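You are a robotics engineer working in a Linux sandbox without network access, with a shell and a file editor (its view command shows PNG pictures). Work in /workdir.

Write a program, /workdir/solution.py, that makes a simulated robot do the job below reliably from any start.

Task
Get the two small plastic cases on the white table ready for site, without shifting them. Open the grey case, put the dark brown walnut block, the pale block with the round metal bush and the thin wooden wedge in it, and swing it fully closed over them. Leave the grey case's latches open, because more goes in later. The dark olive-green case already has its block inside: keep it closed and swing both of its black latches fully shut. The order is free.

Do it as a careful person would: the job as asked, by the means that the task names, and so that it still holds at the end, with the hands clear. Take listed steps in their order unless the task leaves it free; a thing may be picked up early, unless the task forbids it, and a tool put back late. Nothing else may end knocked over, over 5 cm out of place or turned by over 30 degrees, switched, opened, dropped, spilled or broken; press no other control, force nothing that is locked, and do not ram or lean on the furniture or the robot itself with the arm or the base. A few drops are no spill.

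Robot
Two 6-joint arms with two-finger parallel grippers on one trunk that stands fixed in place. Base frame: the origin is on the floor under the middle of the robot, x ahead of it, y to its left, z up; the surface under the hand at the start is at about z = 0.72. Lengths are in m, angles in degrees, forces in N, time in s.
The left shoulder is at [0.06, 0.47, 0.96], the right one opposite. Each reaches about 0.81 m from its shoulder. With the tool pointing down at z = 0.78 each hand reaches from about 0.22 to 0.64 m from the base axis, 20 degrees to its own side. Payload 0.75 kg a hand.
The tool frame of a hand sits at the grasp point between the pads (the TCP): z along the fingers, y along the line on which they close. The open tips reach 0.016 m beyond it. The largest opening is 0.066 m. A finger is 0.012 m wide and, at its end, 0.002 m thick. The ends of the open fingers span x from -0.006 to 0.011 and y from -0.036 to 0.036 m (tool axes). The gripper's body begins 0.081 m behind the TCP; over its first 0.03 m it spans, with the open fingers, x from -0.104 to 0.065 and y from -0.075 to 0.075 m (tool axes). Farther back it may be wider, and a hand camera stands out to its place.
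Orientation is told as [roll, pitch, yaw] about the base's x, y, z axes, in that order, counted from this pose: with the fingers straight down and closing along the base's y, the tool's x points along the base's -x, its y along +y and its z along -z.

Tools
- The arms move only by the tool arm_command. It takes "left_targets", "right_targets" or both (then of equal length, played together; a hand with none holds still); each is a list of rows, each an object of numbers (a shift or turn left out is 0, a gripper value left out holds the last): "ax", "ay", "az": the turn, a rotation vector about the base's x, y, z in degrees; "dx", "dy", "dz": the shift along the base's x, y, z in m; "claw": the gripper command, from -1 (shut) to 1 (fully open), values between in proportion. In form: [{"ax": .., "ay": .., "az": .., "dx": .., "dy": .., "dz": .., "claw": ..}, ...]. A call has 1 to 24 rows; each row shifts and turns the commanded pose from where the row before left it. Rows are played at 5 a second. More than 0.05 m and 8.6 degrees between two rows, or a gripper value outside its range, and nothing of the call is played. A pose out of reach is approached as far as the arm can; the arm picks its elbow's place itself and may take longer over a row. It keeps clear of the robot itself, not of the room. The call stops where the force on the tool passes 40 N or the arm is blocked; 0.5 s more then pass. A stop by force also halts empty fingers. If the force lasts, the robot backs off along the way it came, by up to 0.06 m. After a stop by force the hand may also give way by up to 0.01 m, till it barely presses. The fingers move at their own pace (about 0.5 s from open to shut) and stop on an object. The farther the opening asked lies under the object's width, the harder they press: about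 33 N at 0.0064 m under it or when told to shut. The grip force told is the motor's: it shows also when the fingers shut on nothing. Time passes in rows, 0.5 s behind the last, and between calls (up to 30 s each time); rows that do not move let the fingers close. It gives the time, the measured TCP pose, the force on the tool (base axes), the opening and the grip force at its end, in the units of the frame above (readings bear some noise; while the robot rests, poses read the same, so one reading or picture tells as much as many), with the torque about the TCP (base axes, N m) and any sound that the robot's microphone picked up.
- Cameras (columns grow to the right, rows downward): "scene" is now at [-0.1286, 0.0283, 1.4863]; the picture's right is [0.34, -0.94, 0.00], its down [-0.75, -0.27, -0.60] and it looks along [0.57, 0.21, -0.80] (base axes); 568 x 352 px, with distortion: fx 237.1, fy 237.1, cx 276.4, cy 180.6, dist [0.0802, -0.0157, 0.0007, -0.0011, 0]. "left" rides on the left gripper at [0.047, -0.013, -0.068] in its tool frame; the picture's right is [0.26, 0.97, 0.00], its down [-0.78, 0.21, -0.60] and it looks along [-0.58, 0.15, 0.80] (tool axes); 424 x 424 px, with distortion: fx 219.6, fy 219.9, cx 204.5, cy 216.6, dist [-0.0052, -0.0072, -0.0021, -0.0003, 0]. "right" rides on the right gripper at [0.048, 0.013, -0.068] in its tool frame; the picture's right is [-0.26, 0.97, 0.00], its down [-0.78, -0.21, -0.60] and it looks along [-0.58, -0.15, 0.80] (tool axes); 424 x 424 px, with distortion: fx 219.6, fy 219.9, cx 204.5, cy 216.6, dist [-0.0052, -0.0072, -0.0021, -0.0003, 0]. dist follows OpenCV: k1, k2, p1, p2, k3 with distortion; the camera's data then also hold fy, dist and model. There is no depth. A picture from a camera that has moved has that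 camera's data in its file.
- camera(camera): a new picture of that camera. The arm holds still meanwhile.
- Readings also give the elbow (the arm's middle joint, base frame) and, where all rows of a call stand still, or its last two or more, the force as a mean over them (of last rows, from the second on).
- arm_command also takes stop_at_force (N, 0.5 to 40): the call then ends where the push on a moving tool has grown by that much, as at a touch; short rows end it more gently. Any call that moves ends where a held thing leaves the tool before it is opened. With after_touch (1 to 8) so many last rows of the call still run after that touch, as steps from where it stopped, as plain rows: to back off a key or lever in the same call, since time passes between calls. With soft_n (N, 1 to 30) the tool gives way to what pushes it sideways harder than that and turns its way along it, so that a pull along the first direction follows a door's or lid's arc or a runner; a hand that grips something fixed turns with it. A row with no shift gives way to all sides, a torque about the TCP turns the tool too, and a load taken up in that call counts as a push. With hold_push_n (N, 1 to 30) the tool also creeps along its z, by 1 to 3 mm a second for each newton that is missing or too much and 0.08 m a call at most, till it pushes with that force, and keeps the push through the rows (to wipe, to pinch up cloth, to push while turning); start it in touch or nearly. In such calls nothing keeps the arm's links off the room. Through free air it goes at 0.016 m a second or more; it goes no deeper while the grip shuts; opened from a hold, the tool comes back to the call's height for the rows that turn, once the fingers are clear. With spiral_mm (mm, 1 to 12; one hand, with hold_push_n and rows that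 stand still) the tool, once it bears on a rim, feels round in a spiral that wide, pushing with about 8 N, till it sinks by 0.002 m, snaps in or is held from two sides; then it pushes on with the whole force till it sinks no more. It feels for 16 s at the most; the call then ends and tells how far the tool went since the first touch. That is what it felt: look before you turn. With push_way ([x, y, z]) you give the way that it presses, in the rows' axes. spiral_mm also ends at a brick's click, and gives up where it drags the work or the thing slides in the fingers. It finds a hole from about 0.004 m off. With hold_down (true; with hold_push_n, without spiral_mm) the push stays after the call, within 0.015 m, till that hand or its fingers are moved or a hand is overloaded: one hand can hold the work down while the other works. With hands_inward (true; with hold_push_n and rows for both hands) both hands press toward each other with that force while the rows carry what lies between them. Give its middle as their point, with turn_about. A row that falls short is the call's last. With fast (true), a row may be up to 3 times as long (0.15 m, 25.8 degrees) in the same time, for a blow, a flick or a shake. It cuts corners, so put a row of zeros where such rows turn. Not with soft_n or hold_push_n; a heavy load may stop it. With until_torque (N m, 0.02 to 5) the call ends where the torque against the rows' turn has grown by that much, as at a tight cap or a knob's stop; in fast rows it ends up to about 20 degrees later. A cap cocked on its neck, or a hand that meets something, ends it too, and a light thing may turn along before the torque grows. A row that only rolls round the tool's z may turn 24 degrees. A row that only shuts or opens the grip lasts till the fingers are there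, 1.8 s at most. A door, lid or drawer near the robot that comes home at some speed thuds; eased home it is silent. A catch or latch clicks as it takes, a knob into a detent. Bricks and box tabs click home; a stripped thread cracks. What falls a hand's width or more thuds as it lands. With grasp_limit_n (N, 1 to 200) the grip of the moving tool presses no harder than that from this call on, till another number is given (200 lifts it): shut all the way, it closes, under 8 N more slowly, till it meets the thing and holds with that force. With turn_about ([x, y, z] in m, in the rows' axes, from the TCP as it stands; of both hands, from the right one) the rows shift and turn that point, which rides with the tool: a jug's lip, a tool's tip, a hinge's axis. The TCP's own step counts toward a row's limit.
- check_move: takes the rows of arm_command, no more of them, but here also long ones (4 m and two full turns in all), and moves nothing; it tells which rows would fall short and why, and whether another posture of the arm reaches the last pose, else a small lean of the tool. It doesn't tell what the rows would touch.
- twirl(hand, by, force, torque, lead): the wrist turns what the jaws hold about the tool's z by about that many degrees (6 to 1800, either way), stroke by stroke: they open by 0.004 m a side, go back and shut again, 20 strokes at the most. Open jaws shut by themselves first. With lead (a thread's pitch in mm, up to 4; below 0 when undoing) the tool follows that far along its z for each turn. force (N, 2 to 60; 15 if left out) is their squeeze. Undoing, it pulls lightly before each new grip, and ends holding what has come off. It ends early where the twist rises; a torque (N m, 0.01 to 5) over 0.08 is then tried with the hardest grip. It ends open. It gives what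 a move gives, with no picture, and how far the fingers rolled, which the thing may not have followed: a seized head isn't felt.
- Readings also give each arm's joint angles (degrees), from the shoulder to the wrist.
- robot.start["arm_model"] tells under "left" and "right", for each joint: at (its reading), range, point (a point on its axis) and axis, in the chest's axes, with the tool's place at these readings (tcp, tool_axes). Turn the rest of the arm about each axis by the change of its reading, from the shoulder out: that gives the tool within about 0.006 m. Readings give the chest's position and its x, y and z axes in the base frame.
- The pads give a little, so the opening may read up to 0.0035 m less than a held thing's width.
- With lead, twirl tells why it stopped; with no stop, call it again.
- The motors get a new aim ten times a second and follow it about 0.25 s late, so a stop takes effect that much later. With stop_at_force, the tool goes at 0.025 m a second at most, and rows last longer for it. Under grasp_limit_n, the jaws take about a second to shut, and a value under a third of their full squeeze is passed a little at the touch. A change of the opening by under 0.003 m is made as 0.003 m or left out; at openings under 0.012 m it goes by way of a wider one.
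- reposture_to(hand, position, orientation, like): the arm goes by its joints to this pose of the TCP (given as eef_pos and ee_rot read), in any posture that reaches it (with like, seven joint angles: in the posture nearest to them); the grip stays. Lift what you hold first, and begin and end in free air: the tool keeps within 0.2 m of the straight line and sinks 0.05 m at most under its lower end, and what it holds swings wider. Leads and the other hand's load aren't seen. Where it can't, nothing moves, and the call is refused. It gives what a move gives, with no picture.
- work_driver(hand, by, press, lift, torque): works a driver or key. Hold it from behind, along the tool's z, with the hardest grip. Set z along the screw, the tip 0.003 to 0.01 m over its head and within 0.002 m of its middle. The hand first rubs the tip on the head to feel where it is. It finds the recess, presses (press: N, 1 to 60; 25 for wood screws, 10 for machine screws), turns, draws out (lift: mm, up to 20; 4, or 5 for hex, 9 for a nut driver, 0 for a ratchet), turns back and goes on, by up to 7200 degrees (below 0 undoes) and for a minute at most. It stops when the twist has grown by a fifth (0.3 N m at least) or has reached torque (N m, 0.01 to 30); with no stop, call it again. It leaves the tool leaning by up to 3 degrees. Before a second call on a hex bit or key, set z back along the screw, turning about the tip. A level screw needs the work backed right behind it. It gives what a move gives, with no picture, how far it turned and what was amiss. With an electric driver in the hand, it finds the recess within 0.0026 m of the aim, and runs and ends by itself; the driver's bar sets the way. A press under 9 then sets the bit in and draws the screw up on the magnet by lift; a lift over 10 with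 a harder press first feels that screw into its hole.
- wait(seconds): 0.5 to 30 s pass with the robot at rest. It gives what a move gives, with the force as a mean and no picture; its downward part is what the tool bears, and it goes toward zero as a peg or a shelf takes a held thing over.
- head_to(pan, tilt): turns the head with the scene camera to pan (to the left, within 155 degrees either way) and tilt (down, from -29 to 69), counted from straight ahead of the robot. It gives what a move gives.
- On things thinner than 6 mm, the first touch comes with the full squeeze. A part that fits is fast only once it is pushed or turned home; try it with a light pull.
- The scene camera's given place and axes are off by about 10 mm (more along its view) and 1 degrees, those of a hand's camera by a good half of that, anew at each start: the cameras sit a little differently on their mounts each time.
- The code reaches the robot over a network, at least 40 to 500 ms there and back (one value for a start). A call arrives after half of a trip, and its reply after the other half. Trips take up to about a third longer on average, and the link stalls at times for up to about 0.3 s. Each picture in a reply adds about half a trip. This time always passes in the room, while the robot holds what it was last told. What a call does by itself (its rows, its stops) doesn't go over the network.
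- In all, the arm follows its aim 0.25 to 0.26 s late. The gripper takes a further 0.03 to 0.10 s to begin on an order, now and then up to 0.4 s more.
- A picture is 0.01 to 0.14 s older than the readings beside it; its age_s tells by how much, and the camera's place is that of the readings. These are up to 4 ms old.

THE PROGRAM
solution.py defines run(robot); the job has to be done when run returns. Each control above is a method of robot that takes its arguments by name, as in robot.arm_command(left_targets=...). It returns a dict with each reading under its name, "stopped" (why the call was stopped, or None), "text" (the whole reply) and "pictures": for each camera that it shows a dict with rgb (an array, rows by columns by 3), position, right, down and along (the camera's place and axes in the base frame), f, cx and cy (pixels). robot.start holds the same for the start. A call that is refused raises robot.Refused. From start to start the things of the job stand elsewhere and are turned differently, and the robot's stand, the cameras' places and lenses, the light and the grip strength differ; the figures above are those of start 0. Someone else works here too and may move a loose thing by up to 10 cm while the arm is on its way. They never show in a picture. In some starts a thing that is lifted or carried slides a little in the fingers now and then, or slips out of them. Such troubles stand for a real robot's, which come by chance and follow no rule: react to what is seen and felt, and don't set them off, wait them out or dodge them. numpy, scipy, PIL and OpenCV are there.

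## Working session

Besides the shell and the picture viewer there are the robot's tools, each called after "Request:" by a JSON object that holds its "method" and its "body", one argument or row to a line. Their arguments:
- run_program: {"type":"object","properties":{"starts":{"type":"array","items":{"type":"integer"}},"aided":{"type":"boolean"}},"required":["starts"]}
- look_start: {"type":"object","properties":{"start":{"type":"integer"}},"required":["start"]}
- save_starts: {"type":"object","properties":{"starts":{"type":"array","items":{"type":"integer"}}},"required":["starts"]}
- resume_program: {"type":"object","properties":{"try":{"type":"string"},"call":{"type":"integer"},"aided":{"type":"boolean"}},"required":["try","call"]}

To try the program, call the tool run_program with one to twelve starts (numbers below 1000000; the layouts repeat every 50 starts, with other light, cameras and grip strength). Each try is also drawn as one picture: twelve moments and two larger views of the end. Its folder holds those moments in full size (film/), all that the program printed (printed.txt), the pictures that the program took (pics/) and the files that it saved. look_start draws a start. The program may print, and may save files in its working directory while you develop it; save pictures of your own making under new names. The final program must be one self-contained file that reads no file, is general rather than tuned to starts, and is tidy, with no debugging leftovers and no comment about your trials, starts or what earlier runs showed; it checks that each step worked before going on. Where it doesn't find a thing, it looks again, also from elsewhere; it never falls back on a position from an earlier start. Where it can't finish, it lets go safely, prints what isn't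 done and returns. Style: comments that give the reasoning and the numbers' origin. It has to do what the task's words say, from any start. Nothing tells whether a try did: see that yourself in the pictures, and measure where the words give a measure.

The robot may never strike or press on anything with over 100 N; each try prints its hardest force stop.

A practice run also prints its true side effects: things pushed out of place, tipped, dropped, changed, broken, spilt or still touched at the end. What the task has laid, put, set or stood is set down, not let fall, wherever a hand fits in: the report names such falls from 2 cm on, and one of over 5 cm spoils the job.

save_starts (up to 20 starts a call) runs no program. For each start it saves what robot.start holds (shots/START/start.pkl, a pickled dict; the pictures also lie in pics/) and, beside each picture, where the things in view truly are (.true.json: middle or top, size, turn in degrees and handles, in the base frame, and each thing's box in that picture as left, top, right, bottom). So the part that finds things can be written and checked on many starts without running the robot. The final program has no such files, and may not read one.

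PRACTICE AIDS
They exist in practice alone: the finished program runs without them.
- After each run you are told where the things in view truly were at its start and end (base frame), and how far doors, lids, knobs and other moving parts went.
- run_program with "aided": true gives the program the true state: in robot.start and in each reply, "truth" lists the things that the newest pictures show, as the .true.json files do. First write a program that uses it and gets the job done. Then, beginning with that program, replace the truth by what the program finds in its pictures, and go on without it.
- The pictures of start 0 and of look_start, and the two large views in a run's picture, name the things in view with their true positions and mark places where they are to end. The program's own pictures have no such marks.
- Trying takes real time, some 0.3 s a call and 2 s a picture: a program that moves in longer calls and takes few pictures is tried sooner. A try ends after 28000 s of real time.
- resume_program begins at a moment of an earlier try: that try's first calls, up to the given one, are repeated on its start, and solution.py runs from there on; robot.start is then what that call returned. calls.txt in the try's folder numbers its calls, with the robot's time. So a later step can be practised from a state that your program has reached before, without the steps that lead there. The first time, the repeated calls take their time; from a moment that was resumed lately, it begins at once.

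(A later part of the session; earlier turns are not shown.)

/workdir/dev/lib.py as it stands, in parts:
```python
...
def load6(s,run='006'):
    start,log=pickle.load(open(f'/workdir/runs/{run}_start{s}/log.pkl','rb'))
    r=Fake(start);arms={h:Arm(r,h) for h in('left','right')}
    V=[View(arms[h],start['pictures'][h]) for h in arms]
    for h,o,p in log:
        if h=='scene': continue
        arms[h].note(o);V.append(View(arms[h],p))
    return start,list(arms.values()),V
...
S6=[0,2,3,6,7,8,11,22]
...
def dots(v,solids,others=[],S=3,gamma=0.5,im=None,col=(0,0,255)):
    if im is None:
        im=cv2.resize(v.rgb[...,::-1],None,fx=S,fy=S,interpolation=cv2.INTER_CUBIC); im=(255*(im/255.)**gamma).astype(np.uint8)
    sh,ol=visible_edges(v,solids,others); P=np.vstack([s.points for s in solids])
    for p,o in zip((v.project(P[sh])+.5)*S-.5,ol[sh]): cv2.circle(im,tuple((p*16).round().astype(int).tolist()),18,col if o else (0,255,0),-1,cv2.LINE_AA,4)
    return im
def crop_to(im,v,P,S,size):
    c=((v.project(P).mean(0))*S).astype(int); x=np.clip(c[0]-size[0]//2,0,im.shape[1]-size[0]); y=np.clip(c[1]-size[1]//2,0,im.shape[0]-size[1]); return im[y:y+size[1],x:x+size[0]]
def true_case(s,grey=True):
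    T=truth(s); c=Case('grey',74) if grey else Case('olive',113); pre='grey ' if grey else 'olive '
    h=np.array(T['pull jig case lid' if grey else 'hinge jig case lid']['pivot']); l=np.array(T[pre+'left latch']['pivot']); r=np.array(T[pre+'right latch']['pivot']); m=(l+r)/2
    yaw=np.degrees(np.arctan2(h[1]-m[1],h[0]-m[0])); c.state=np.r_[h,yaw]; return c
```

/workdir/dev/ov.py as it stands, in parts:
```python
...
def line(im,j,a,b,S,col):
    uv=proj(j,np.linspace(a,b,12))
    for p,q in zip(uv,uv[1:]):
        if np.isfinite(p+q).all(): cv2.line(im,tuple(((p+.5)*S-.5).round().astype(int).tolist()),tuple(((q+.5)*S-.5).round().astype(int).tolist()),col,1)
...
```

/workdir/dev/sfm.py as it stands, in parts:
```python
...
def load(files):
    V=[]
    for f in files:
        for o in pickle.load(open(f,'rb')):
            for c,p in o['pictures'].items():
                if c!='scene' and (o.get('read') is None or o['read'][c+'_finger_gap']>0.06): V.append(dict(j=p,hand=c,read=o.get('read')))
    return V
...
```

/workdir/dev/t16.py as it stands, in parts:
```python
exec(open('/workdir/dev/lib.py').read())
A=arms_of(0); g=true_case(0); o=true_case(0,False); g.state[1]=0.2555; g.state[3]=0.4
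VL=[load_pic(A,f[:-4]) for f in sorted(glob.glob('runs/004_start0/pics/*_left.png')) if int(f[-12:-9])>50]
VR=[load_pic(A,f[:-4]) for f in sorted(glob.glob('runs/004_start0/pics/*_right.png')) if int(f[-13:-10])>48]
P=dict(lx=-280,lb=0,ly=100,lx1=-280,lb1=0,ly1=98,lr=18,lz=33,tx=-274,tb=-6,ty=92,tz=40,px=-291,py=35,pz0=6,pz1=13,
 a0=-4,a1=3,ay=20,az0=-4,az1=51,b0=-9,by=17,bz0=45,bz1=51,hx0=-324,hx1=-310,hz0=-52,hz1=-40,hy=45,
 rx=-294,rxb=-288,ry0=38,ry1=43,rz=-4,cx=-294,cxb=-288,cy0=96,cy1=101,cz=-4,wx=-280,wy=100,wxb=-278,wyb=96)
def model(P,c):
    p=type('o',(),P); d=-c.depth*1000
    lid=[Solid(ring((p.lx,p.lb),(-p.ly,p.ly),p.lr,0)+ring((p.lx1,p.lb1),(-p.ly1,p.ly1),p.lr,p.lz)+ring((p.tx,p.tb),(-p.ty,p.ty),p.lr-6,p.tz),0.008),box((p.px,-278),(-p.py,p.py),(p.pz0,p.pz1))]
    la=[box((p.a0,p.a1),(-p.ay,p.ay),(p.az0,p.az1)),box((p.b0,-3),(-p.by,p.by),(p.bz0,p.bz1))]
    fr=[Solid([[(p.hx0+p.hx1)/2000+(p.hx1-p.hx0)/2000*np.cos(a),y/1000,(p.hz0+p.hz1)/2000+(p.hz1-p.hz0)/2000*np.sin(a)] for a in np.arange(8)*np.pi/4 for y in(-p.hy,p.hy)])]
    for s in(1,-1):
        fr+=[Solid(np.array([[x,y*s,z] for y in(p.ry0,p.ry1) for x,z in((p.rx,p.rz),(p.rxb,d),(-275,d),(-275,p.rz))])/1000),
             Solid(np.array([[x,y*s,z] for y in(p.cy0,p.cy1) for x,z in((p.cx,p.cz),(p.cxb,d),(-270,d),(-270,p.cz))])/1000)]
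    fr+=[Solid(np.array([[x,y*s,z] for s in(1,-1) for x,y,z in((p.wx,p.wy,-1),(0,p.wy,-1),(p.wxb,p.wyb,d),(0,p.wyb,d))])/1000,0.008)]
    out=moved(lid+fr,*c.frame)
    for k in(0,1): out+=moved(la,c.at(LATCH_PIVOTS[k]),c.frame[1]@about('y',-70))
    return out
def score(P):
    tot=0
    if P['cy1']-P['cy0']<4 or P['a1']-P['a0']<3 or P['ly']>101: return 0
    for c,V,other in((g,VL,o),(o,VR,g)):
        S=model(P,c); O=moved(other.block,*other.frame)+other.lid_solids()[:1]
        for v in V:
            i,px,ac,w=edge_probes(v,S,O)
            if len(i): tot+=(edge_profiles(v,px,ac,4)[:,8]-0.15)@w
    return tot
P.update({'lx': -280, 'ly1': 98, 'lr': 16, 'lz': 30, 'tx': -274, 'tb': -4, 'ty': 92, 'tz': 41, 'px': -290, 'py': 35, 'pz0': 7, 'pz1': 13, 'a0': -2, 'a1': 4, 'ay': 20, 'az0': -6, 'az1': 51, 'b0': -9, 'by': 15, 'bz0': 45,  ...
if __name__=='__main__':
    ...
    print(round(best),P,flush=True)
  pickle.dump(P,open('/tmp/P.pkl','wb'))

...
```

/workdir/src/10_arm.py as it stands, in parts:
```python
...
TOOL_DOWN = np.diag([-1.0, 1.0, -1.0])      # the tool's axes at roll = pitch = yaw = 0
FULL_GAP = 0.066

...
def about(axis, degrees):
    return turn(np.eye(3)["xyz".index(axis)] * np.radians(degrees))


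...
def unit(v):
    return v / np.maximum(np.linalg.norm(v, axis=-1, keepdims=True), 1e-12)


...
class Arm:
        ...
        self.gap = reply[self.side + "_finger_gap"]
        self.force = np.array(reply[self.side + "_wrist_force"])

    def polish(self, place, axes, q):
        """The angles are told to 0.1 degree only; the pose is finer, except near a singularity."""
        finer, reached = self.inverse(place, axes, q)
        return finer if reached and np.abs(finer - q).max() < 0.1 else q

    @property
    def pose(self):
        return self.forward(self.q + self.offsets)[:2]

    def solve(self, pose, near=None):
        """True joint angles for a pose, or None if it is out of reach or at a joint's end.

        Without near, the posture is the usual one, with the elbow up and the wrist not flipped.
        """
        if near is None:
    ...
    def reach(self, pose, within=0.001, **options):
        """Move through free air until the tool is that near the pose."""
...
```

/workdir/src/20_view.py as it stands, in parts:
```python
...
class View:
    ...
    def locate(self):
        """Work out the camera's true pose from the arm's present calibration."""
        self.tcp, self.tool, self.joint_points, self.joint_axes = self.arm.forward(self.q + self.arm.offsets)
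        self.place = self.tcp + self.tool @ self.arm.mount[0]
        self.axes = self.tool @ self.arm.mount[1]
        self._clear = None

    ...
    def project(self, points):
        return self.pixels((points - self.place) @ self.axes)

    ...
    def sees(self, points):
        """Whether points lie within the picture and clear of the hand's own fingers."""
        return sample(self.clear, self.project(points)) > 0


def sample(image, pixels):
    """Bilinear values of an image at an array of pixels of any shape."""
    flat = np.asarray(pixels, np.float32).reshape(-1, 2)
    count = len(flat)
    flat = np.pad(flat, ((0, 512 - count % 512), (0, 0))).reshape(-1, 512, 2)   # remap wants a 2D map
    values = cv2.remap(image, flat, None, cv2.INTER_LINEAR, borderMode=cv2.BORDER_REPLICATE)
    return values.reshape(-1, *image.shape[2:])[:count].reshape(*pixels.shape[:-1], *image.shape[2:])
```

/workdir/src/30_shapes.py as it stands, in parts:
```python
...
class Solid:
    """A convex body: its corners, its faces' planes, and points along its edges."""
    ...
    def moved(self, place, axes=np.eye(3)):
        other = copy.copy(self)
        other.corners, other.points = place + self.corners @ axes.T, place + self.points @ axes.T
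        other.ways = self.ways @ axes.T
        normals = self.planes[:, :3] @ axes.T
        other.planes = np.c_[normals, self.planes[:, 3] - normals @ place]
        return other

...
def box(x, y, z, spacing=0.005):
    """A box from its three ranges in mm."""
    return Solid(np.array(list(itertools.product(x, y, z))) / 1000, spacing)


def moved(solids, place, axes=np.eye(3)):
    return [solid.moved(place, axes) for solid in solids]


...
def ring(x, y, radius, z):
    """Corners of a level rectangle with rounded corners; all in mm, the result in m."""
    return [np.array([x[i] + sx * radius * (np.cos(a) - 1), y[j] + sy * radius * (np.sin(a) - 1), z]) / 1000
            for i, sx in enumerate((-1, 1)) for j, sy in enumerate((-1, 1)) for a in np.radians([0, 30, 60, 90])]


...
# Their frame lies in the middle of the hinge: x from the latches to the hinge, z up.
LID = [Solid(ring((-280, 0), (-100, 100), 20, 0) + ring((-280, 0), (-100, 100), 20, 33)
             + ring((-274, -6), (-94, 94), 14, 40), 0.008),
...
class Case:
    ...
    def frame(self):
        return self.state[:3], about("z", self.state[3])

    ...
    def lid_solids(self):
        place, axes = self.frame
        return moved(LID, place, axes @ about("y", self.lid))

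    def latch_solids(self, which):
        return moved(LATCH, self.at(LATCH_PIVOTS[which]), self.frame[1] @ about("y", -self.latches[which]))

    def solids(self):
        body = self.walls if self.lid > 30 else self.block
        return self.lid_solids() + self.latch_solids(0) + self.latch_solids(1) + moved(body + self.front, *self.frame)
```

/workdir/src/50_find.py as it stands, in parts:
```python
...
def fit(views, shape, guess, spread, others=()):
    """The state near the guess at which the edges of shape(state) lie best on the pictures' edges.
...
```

View /workdir/dev/m1.png

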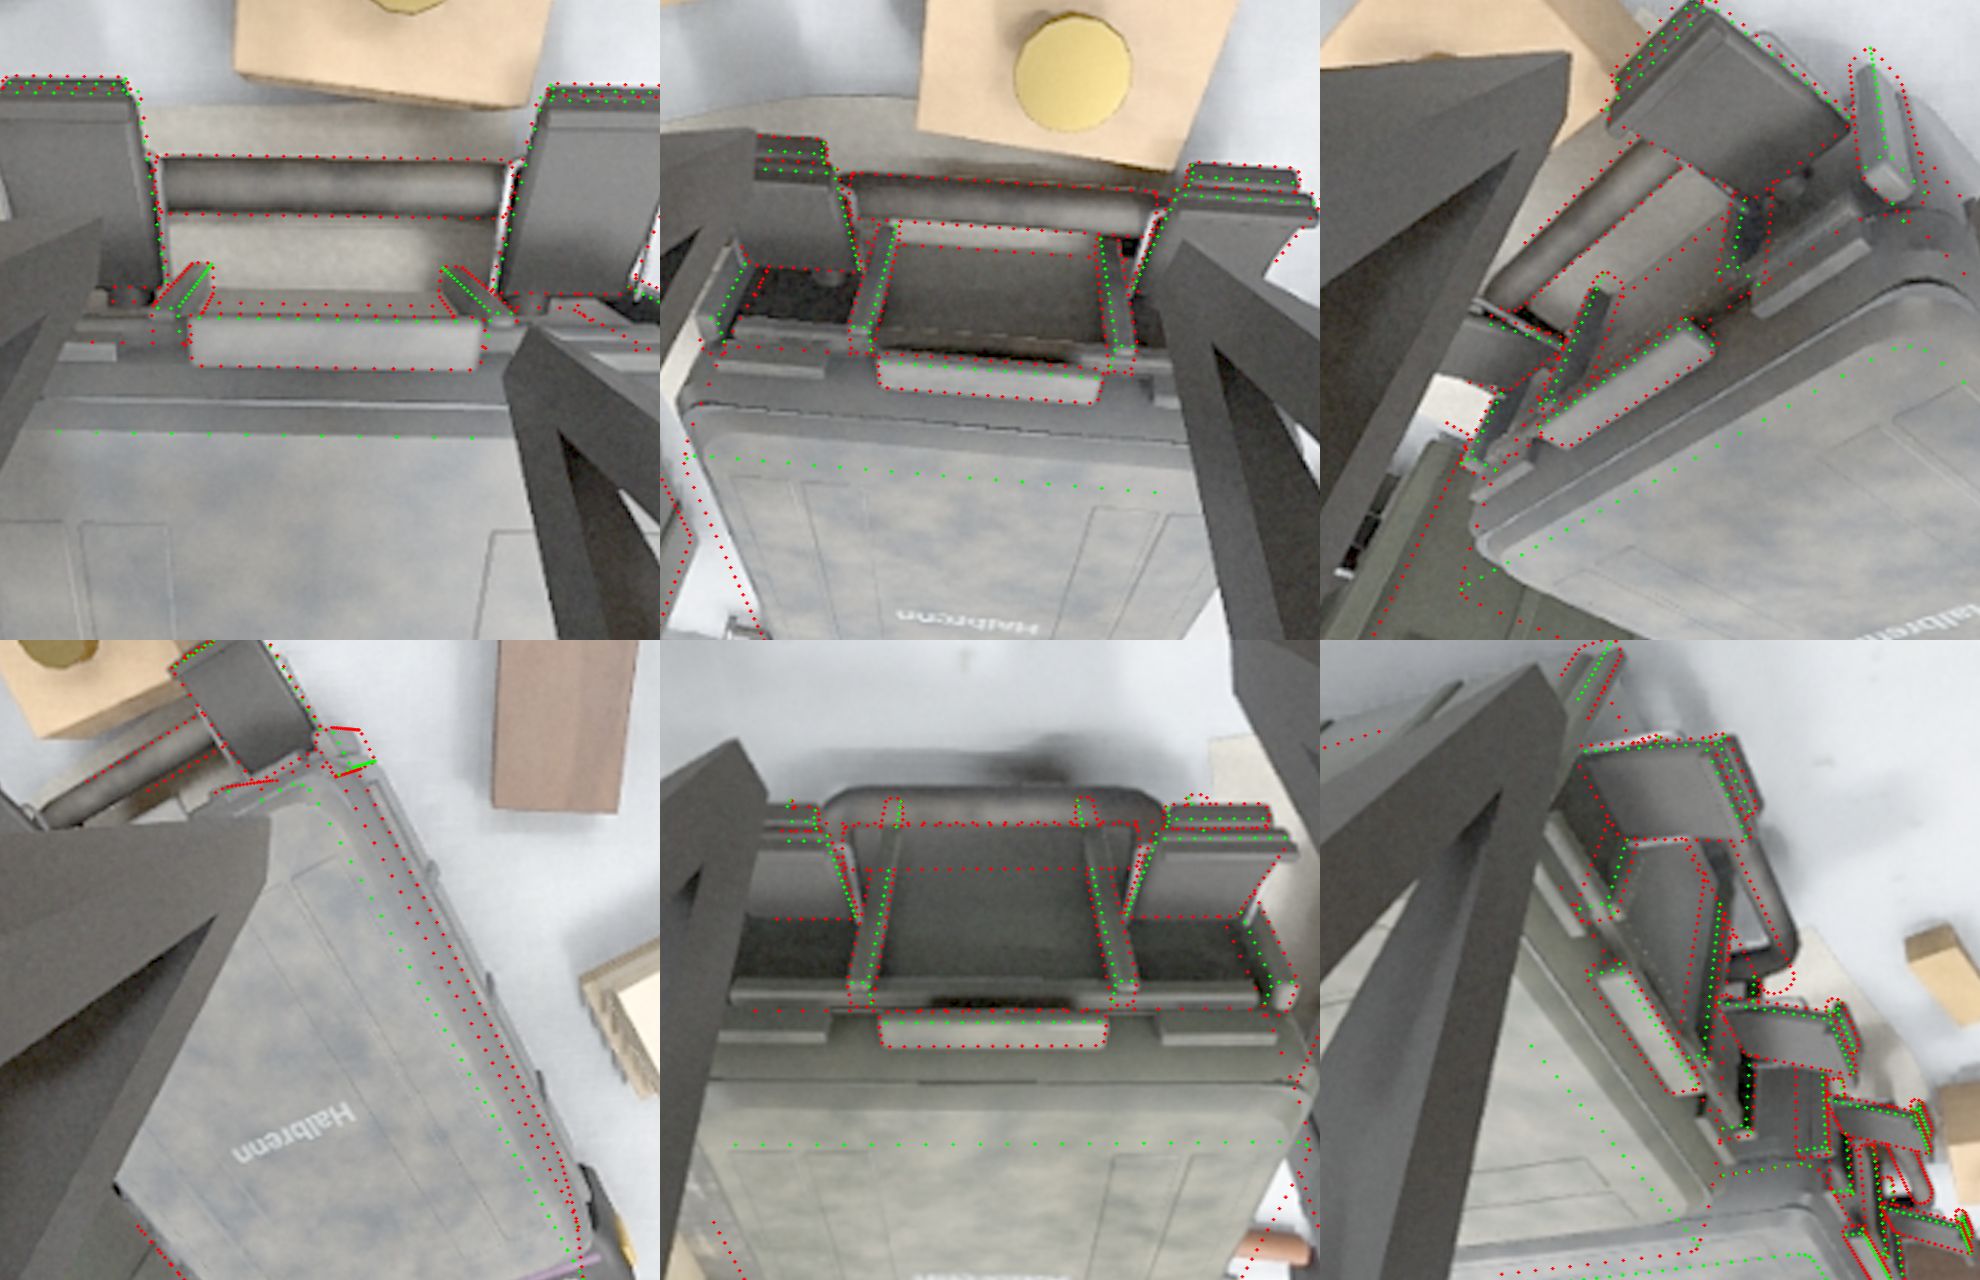

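```bash
cd /workdir; cat > dev/t17.py <<'E'
exec(open('/workdir/dev/t16.py').read().split("P=dict")[0])
def ortho(V,c,z,xs,ys,cond=lambda v:True):
    X,Y=np.meshgrid(xs,ys,indexing='ij'); P=c.frame[0]+np.stack([X,Y,np.full(X.shape,z)],-1)@c.frame[1].T
    I=[];W=[]
    for v in V:
        w=v.sees(P).astype(np.float32)*((v.place[2]-P[...,2])/np.linalg.norm(v.place-P,axis=-1)>0.45); I.append(sample(v.image,v.project(P))); W.append(w)
    return np.array(I),np.array(W)
for V,c in((VL,g),(VR,o)):
  for z in np.arange(0.028,0.046,0.002):
    I,W=ortho(V,c,z,np.arange(-0.25,-0.08,0.001),np.arange(-0.08,0.08,0.001)); I=I.mean(-1); I=np.array([i-cv2.GaussianBlur(i,(0,0),4) for i in I]).clip(-.05,.05)
    m=(I*W).sum(0)/np.maximum(W.sum(0),1); print(round(z,3),round(float(m[W.sum(0)>3].std())*1000,2),end=' | ')
  print()
ims=[]
for z in(0.0,0.03,0.036):
    I,W=ortho(VL,g,z,np.arange(-0.35,0.03,0.0005),np.arange(-0.13,0.13,0.0005)); m=(I*W[...,None]).sum(0)/np.maximum(W.sum(0),1)[...,None]
    im=np.ascontiguousarray((m[...,::-1]*255).astype(np.uint8))
    for y in(-0.1,-0.09,0,0.09,0.1): cv2.line(im,(int((y+0.13)/0.0005),0),(int((y+0.13)/0.0005),760),(0,0,255),1)
    for x in(-0.28,-0.27,-0.01,0): cv2.line(im,(0,int((x+0.35)/0.0005)),(520,int((x+0.35)/0.0005)),(0,0,255),1)
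    ims.append(im)
cv2.imwrite('dev/m1.png',np.hstack(ims))
E
python3 dev/t17.py
```

```text
0.028 8.91 | 0.03 8.52 | 0.032 7.25 | 0.034 6.21 | 0.036 5.43 | 0.038 4.94 | 0.04 4.63 | 0.042 4.36 | 0.044 4.15 | 
0.028 10.63 | 0.03 10.72 | 0.032 9.73 | 0.034 8.61 | 0.036 7.86 | 0.038 7.43 | 0.04 7.34 | 0.042 7.69 | 0.044 8.17 | 
```

View /workdir/dev/m1.png

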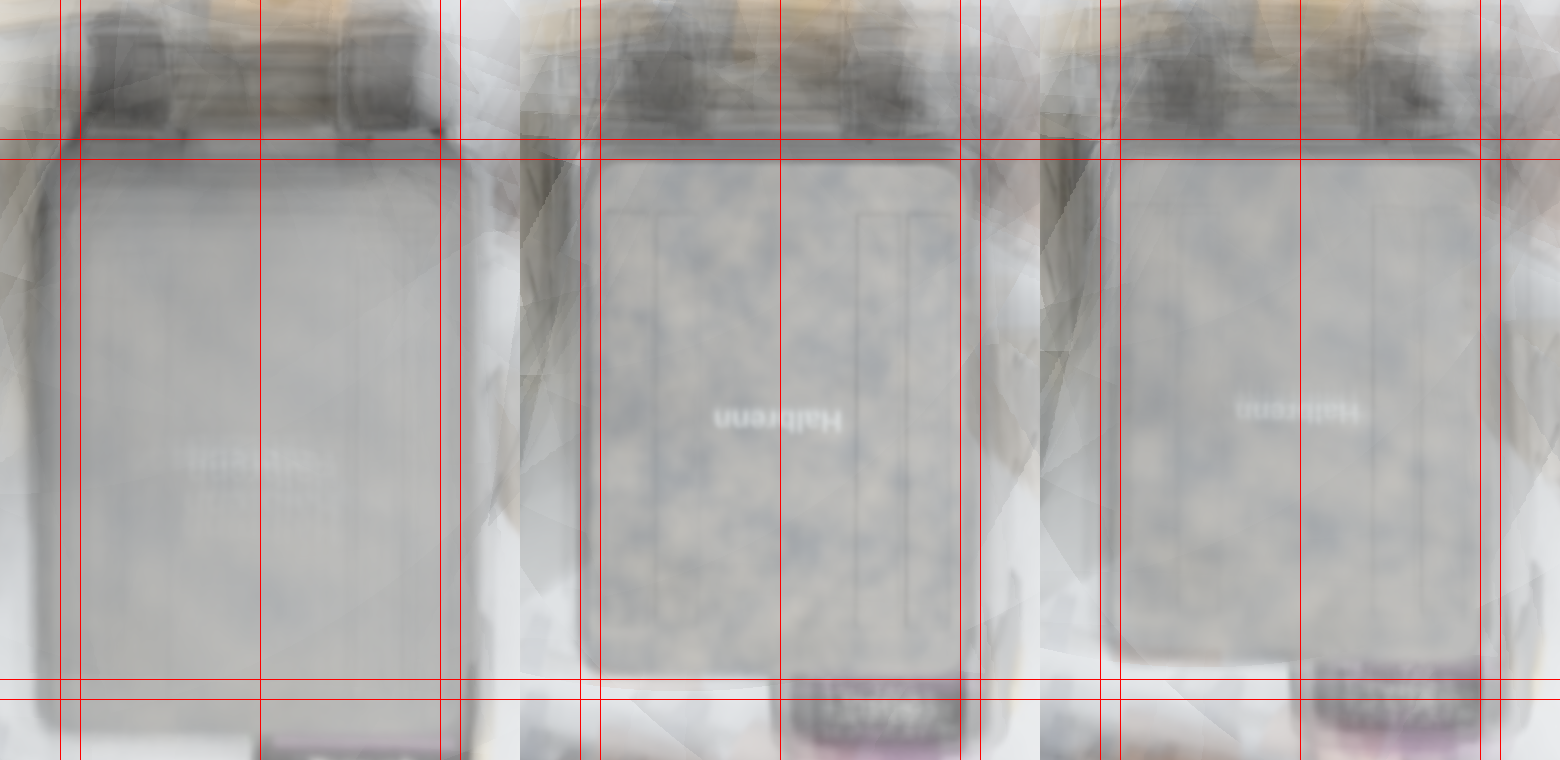

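```bash
cd /workdir; python3 - <<'E'
s=open('dev/t16.py').read()
i=s.index("P.update({"); j=s.index("\n",i)
s=s[:i]+"P=pickle.load(open('/tmp/P.pkl','rb'));P.update(lx=-280,lb=0,ly=100,lx1=-278,lb1=-3,ly1=98,lr=22,lz=23,tx=-270,tb=-11,ty=90,tz=29,oh=-20,rb=8,wy=97,wyb=95)"+s[j:]
s=s.replace("(p.hz0+p.hz1)/2000+","(p.hz0+p.hz1)/2000+(p.oh/1000 if c.depth>0.1 else 0)+").replace("(p.rxb,d),(-275,d)","(p.rxb,d+p.rb),(-275,d+p.rb)").replace("(p.cxb,d),(-270,d)","(p.cxb,d+p.rb),(-270,d+p.rb)").replace("P['ly']>101","P['ly']>104 or not 27.9<P['tz']<30.1").replace("p.lr-6","p.lr-8").replace("pickle.dump(P,open('/tmp/P.pkl'","pickle.dump(P,open('/tmp/P2.pkl'")
open('dev/t16.py','w').write(s)
E
python3 dev/t16.py | tail -1
```

```text
2494 {'lx': -278.5, 'lb': -3, 'ly': 97, 'lx1': -278, 'lb1': -3, 'ly1': 101, 'lr': 19, 'lz': 23, 'tx': -268.5, 'tb': -12.5, 'ty': 91.5, 'tz': 29, 'px': -290.0, 'py': 35, 'pz0': 11.5, 'pz1': 12.5, 'a0': 0.5, 'a1': 4.0, 'ay': 20.5, 'az0': -5.0, 'az1': 51, 'b0': -8.5, 'by': 15.5, 'bz0': 45.5, 'bz1': 51, 'hx0': -323, 'hx1': -306.5, 'hz0': -49.0, 'hz1': -37.5, 'hy': 51, 'rx': -287.5, 'rxb': -287.0, 'ry0': 41.0, 'ry1': 48.0, 'rz': -5, 'cx': -287.5, 'cxb': -286.5, 'cy0': 92.5, 'cy1': 101, 'cz': -4, 'wx': -271.5, 'wy': 94, 'wxb': -272.5, 'wyb': 92, 'oh': -23, 'rb': 8}Traceback (most recent call last):
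  File "/workdir/dev/t16.py", line 34, in <module>
    r=[(score({**P,k:P[k]+d}),d) for d in steps_]
        ~~~~~^^^^^^^^^^^^^^^^
  File "/workdir/dev/t16.py", line 24, in score
    S=model(P,c); O=moved(other.block,*other.frame)+other.lid_solids()[:1]
  File "/workdir/dev/t16.py", line 10, in model
    lid=[Solid(ring((p.lx,p.lb),(-p.ly,p.ly),p.lr,0)+ring((p.lx1,p.lb1),(-p.ly1,p.ly1),p.lr,p.lz)+ring((p.tx,p.tb),(-p.ty,p.ty),p.lr-8,p.tz),0.008),box((p.px,-278),(-p.py,p.py),(p.pz0,p.pz1))]
                                                                                                                                                    ~~~^^^^^^^^^^^^^^^^^^^^^^^^^^^^^^^^^^^^^^^^
  File "/workdir/src/30_shapes.py", line 47, in box
    return Solid(np.array(list(itertools.product(x, y, z))) / 1000, spacing)
  File "/workdir/src/30_shapes.py", line 10, in __init__
    hull = ConvexHull(self.corners)
  File "scipy/spatial/_qhull.pyx", line 2492, in scipy.spatial._qhull.ConvexHull.__init__
  File "scipy/spatial/_qhull.pyx", line 356, in scipy.spatial._qhull._Qhull.__init__
scipy.spatial._qhull.QhullError: QH6154 Qhull precision error: Initial simplex is flat (facet 1 is coplanar with the interior point)

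While executing:  | qhull i Qt
Options selected for Qhull 2020.2.r 2020/08/31:
  run-id 1437202945  incidence  Qtriangulate  _pre-merge  _zero-centrum
  _max-width 0.07  Error-roundoff 2.9e-16  _one-merge 2e-15  _near-inside 1e-14
  Visible-distance 5.8e-16  U-max-coplanar 5.8e-16  Width-outside 1.2e-15
  _wide-facet 3.5e-15  _maxoutside 2.3e-15

precision problems (corrected unless 'Q0' or an error)
      2 degenerate hyperplanes recomputed with gaussian elimination
      2 nearly singular or axis-parallel hyperplanes
      2 zero divisors during back substitute
      3 zero divisors during gaussian elimination

The input to qhull appears to be less than 3 dimensional, or a
computation has overflowed.

Qhull could not construct a clearly convex simplex from points:
- p1(v4): -0.29 -0.035 0.013
- p2(v3): -0.29 0.035 0.013
- p4(v2): -0.28 -0.035 0.013
- p0(v1): -0.29 -0.035 0.013

The center point is coplanar with a facet, or a vertex is coplanar
with a neighboring facet.  The maximum round off error for
computing distances is 2.9e-16.  The center point, facets and distances
to the center point are as follows:

center point   -0.287  -0.0175   0.0125

facet p2 p4 p0 distance=    0
facet p1 p4 p0 distance= -0.018
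facet p1 p2 p0 distance= -0.003
facet p1 p2 p4 distance=    0

These points either have a maximum or minimum x-coordinate, or
they maximize the determinant for k coordinates.  Trial points
are first selected from points that maximize a coordinate.

The min and max coordinates for each dimension are:
  0:     -0.29  -2.225e-308  difference= 0.29
  1:    -0.035     0.035  difference= 0.07
  2:    0.0125    0.0125  difference=    0

If the input should be full dimensional, you have several options that
may determine an initial simplex:
  - use 'QJ'  to joggle the input and make it full dimensional
  - use 'QbB' to scale the points to the unit cube
  - use 'QR0' to randomly rotate the input for different maximum points
  - use 'Qs'  to search all points for the initial simplex
  - use 'En'  to specify a maximum roundoff error less than 2.9e-16.
  - trace execution with 'T3' to see the determinant for each point.

If the input is lower dimensional:
  - use 'QJ' to joggle the input and make it full dimensional
  - use 'Qbk:0Bk:0' to delete coordinate k from the input.  You should
    pick the coordinate with the least range.  The hull will have the
    correct topology.
  - determine the flat containing the points, rotate the points
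    into a coordinate plane, and delete the other coordinates.
  - add one or more points to make the input full dimensional.
```

View /workdir/dev/m1.png

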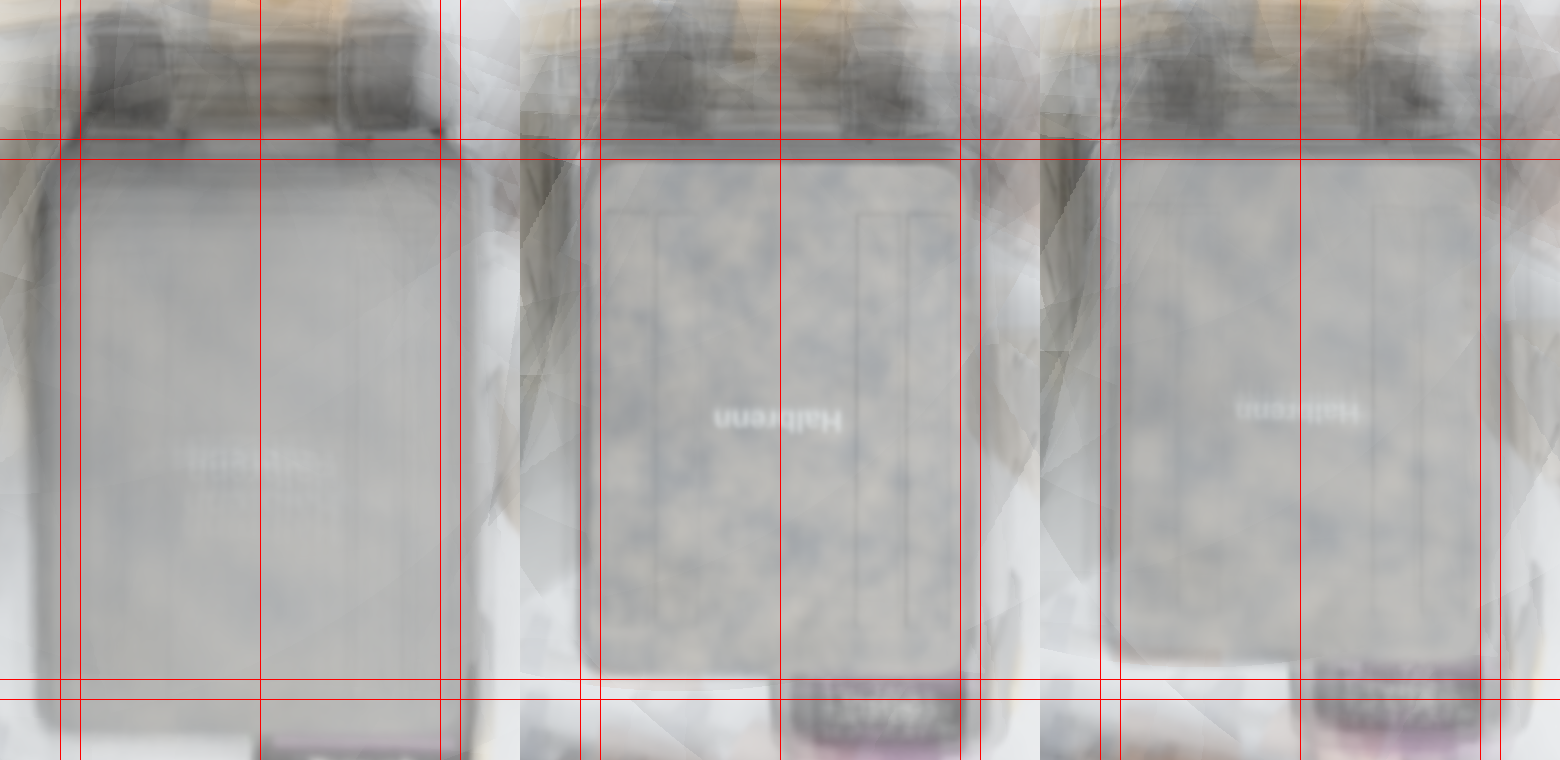

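```bash
cd /workdir; python3 - <<'E'
s=open('src/30_shapes.py').read()
i=s.index("LID = [Solid"); j=s.index("    @property\n    def frame")
s=s[:i]+'''LID = [Solid(ring((-279, -2), (-100, 100), 19, 0) + ring((-279, -2), (-100, 100), 19, 23)
             + ring((-269, -12), (-91, 91), 11, 29), 0.008),
       box((-290, -278), (-35, 35), (7, 12.5))]                                         # its lip
LATCH = [box((0, 4), (-20.5, 20.5), (-5, 51)), box((-8.5, 0), (-15.5, 15.5), (45.5, 51))]   # upright, about its pivot
LATCH_PIVOTS = np.array([[-0.2915, 0.0705, -0.038], [-0.2915, -0.0705, -0.038]])
LATCH_OPEN = 70
FLOOR = -0.068                              # of the grey case
INSIDE = np.array([[-0.268, -0.015], [-0.090, 0.090]])


class Case:
    """A case where it stands, with the angles (degrees) of its lid and latches."""

    def __init__(self, name, depth):
        self.name, self.depth = name, depth / 1000
        self.state = np.zeros(4)                # the hinge's place, and the yaw in degrees
        self.lid, self.latches = 0.0, [LATCH_OPEN] * 2
        deep, handle = (-depth, -1), -depth / 2 - 8
        self.walls = [box((-284, -268), (-100, 100), deep, 0.008), box((-15, 0), (-100, 100), deep, 0.008),
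                      box((-280, 0), (90, 104), deep, 0.008), box((-280, 0), (-104, -90), deep, 0.008)]
        self.body = [box((-272, -8), (-94, 94), deep, 0.008)]
        self.front = [Solid([np.array([-315 + 8 * np.cos(a), y, handle + 8 * np.sin(a)]) / 1000
                             for a in np.arange(8) * np.pi / 4 for y in (-51, 51)])]
        for side in (1, -1):                    # the ribs on either side of a latch
            self.front += [box((-287.5, -272), (41 * side, 48 * side), (8 - depth, -5)),
                           box((-287.5, -270), (92.5 * side, 101 * side), (8 - depth, -4))]

'''+s[j:]
i=s.index("    def solids(self):")
s=s[:i]+'''    def solids(self):
        body = self.walls if self.lid > 30 else self.body
        return self.lid_solids() + self.latch_solids(0) + self.latch_solids(1) + moved(body + self.front, *self.frame)

    def put(self, state=None, lid=None, latches=None):
        """A copy of the case, changed."""
        other = copy.copy(self)
        other.state = self.state if state is None else np.array(state, float)
        other.lid = self.lid if lid is None else lid
        other.latches = self.latches if latches is None else latches
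        return other
'''
open('src/30_shapes.py','w').write(s)
E
cat >> src/50_find.py <<'E'


def top_view(views, xs, ys, z, picture=lambda view: view.image):
    """The mean of the views, laid on a grid at the height z: what lies at that height is sharp in it."""
    grid = np.stack([*np.meshgrid(xs, ys, indexing="ij"), np.full((len(xs), len(ys)), z)], -1)
    total, weights = 0, 1e-3
    for view in views:
        steep = -unit(grid - view.place)[..., 2]
        weight = (view.sees(grid) * np.maximum(steep - 0.3, 0))[..., None]
        total = total + weight * sample(picture(view), view.project(grid)).reshape(*grid.shape[:2], -1)
        weights = weights + weight
    return (total / weights).astype(np.float32), weights[..., 0]


def case_guesses(views, case, count=5):
    """Likely states of a shut case, from the outline of its lid anywhere within the arms' reach."""
    cell, z = 0.004, TABLE + case.depth
    xs, ys = np.arange(0.25, 0.95, cell), np.arange(-0.55, 0.65, cell)
    top, _ = top_view(views, xs, ys, z + 0.025)
    top = cv2.GaussianBlur(top, (0, 0), 1)
    slope = np.stack(np.gradient(top, axis=(0, 1)))
    sides = [((x, y), 0) for x in (-0.133, 0.133) for y in np.arange(-0.08, 0.081, 0.004)]
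    sides += [((x, y), 1) for y in (-0.097, 0.097) for x in np.arange(-0.112, 0.113, 0.004)]
    yaws, scores = np.arange(-45, 46, 3), []
    for yaw in yaws:
        axes, score = about("z", yaw)[:2, :2], 0
        for way in (0, 1):
            step = np.linalg.norm(np.tensordot(axes[:, way], slope, 1), axis=-1).astype(np.float32)
            outline = np.zeros((91, 91), np.float32)
            for point in (p for p, w in sides if w == way):
                outline[tuple(np.rint(45 + axes @ point / cell).astype(int))] = 1
            score = score + cv2.filter2D(step / (step + 0.02), -1, outline, borderType=cv2.BORDER_CONSTANT)
        scores.append(score)
    scores, guesses = np.array(scores), []
    for _ in range(count):
        k, i, j = np.unravel_index(scores.argmax(), scores.shape)
        guesses.append(np.r_[np.array([xs[i], ys[j], z]) + about("z", yaws[k]) @ [0.1405, 0, 0], yaws[k]])
        scores[:, max(i - 4, 0):i + 5, max(j - 4, 0):j + 5] = 0
    return guesses
E
sed -i 's/^FULL_GAP = 0.066/FULL_GAP = 0.066\nTABLE = 0.72/' src/10_arm.py
cat >> dev/lib.py <<'E'
def cal6(s):
    start,arms,V=load6(s); M=pickle.load(open('/workdir/dev/mounts2.pkl','rb'))
    for a in arms: a.mount=M[s,a.side][0]; a.offsets=M[s,a.side][3]
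    for v in V: v.locate()
    return start,arms,V
E
cat > dev/t18.py <<'E'
exec(open('/workdir/dev/lib.py').read())
for s in S6:
    start,arms,V=cal6(s)
    for grey in (True,False):
        c=true_case(s,grey); t=time.time(); G=case_guesses(V,c); t1=time.time()-t
        W=[v for v in V if (v.arm.side=='left')==grey]
        R=[fit(W,lambda st:c.put(st).solids(),g,[0.006,0.006,0.002,2]) for g in G]
        print(s,c.name,round(t1,1),round(time.time()-t,1),((G[0]-c.state)*[1000,1000,1000,1]).round(0),' '.join(f"{((r[0]-c.state)*[1000,1000,1000,1]).round(1 if k==0 else 0)} {r[1]:.2f}" for k,r in enumerate(R[:4])))
E
python3 dev/t18.py
```

```text
0 grey 0.5 1.9 [ 4.  6. -1. -0.] [-0.4 -0.6  0.1  0. ] 0.61 [-139.  190.   -0.   -1.] 0.17 [-77. 197.  -2.  10.] 0.15 [-157.  209.   -1.    6.] 0.18
0 olive 0.4 1.7 [  5. -13.   0.  -3.] [-1.1 -5.5  0.5 -0.9] 0.56 [-67.  -6.  -1.  -0.] 0.13 [ 223. -355.   -0.   -6.] 0.17 [-127.   -6.    0.   -1.] 0.16
2 grey 0.4 1.5 [-158.  184.   -1.   -0.] [-156.9  188.8   -0.2   -1.4] 0.14 [-1. -2. -1.  0.] 0.54 [-91.  -4.   2.  -1.] 0.17 [-143.  258.   -0.    0.] 0.14
2 olive 0.4 1.3 [  3. -15.   0.  -3.] [-3.9 -8.2  1.3 -1.2] 0.56 [-98. -13.  -1.  -7.] 0.13 [-5. -5.  2. -1.] 0.56 [-19. 278.   2.  -0.] 0.34
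3 grey 0.4 1.5 [-152.  203.   -1.    6.] [-157.3  213.1   -2.8    7.3] 0.15 [-2. -2. -1. -0.] 0.54 [-139.    3.   -4.    1.] 0.19 [-164.  321.   -3.   -0.] 0.16
3 olive 0.4 1.6 [  1. -15.   0.  -3.] [-3.5 -5.2 -0.1 -0.5] 0.54 [-19. 281.  -1.  -0.] 0.33 [-46.  -6.   1.  -2.] 0.18 [-92.  -3.   1.  -0.] 0.13
6 grey 0.4 1.5 [-152.  207.   -1.    3.] [-162.1  213.7   -2.9    2.6] 0.18 [-3.  3. -2.  0.] 0.59 [190. 215.  -1.   1.] 0.23 [-149.  202.   -2.    4.] 0.15
6 olive 0.4 1.4 [ 1. -7.  0. -3.] [-1.6 -0.9 -0.4 -0.4] 0.55 [-93.   0.   1.  -1.] 0.11 [-17. 290.  -2.   1.] 0.33 [-55.  -1.   2.  -2.] 0.16
7 grey 0.4 1.4 [11.  2. -1. -0.] [ 2.1  5.7 -1.1  0.4] 0.54 [-155.  224.   -3.    7.] 0.17 [ -58. -304.   -3.   -0.] 0.22 [-147.  391.   -3.    0.] 0.17
7 olive 0.4 1.5 [ 7. -9.  0. -3.] [ 4.9  1.  -0.4 -0.2] 0.49 [-61.   3.   0.  -1.] 0.14 [ 45. 701.   1.  30.] 0.26 [  -2. -186.   -1.   22.] 0.13
8 grey 0.4 1.7 [-155.  200.   -1.   -0.] [-168.4  201.    -1.1    0.2] 0.20 [-6.  5. -2.  1.] 0.55 [-168.  189.   -1.    0.] 0.19 [-68.   3.  -4.   1.] 0.20
8 olive 0.4 1.7 [-2.  0.  0.  0.] [-3.7  1.6 -1.8  0.2] 0.54 [-131.    3.   -2.    1.] 0.15 [ 186. -230.   -0.    5.] 0.17 [ 243. -245.   -1.    1.] 0.17
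11 grey 0.4 1.9 [-3.  4. -1. -0.] [-4.3  1.6 -2.2  0.3] 0.55 [-143.  208.   -2.   -0.] 0.15 [-166.  183.   -0.    0.] 0.16 [-88.   3.  -4.   0.] 0.17
11 olive 0.4 1.6 [-2.  0.  0.  0.] [-3.2  0.6 -1.6  0.1] 0.57 [ 247. -246.   -0.    0.] 0.20 [ 247. -142.   -0.   -8.] 0.19 [-17. 288.   0.   1.] 0.30
22 grey 0.4 1.8 [-162.  205.   -1.    3.] [-159.4  206.    -1.9   -0.4] 0.16 [-4.  6. -1.  1.] 0.51 [-161.  192.   -3.    7.] 0.14 [-148.  373.   -1.    0.] 0.16
22 olive 0.4 2.0 [ 4.  2.  0. -0.] [-5.7  0.9  1.8  0.3] 0.55 [-136.  629.    3.  -16.] 0.21 [-6. -4.  2. -1.] 0.54 [-106.    2.   -1.   -0.] 0.15
```

```bash
cd /workdir; cat > dev/t19.py <<'E'
exec(open('/workdir/dev/lib.py').read())
ims=[]
for s,grey in((2,False),(22,True)):
    start,arms,V=cal6(s); c=true_case(s,grey); W=[v for v in V if (v.arm.side=='left')==grey]
    print([np.degrees(a.offsets).round(2) for a in arms])
    st,q=fit(W,lambda st:c.put(st).solids(),c.state,[0.006,0.006,0.002,2]); print(s,((st-c.state)*[1000,1000,1000,1]).round(1),q)
    for k in range(3):
        st,q=fit(W,lambda st:c.put(st).solids(),st,[0.003,0.003,0.002,1]); print(s,((st-c.state)*[1000,1000,1000,1]).round(1),q)
    O=[v for v in V if v not in W]
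    so,q=fit(O,lambda st:c.put(st).solids(),st,[0.003,0.003,0.002,1]); print(' other arm',((so-c.state)*[1000,1000,1000,1]).round(1),q)
    for v in W[1:4]:
        ims.append(crop_to(dots(v,c.put(st).solids()),v,c.at([-0.18,0,0])[None],3,(660,700)))
cv2.imwrite('dev/m1.png',grid(ims,3))
E
python3 dev/t19.py
```

```text
[array([ 0.96, -0.11,  0.33, -1.39, -1.65,  2.65]), array([-1.34, -0.34,  0.01,  2.54,  1.03, -0.45])]
2 [-4.1 -4.8  1.7 -0.5] 0.5632936698963832
2 [-4.6 -5.2  1.5 -0.5] 0.5615648450163371
2 [-4.3 -5.3  1.9 -0.6] 0.5647361089245537
2 [-4.5 -5.7  1.7 -0.6] 0.5613146324584686
 other arm [-1.   0.8  0.4  0.7] 0.5132667456717853
[array([ 0.62, -0.21,  0.02, -1.51,  0.29,  1.78]), array([ 0.35, -0.15, -0.01, -1.1 ,  0.78, -1.6 ])]
22 [-4.  -1.7  0.6 -0.3] 0.5024407424809579
22 [-4.2 -2.2  0.9 -0.4] 0.5053831498588709
22 [-4.2 -2.5  0.8 -0.5] 0.5092679061214028
22 [-4.2 -1.8  0.8 -0.4] 0.5078492127906574
 other arm [-3.1 -8.   1.  -1.4] 0.4573031339088797
```

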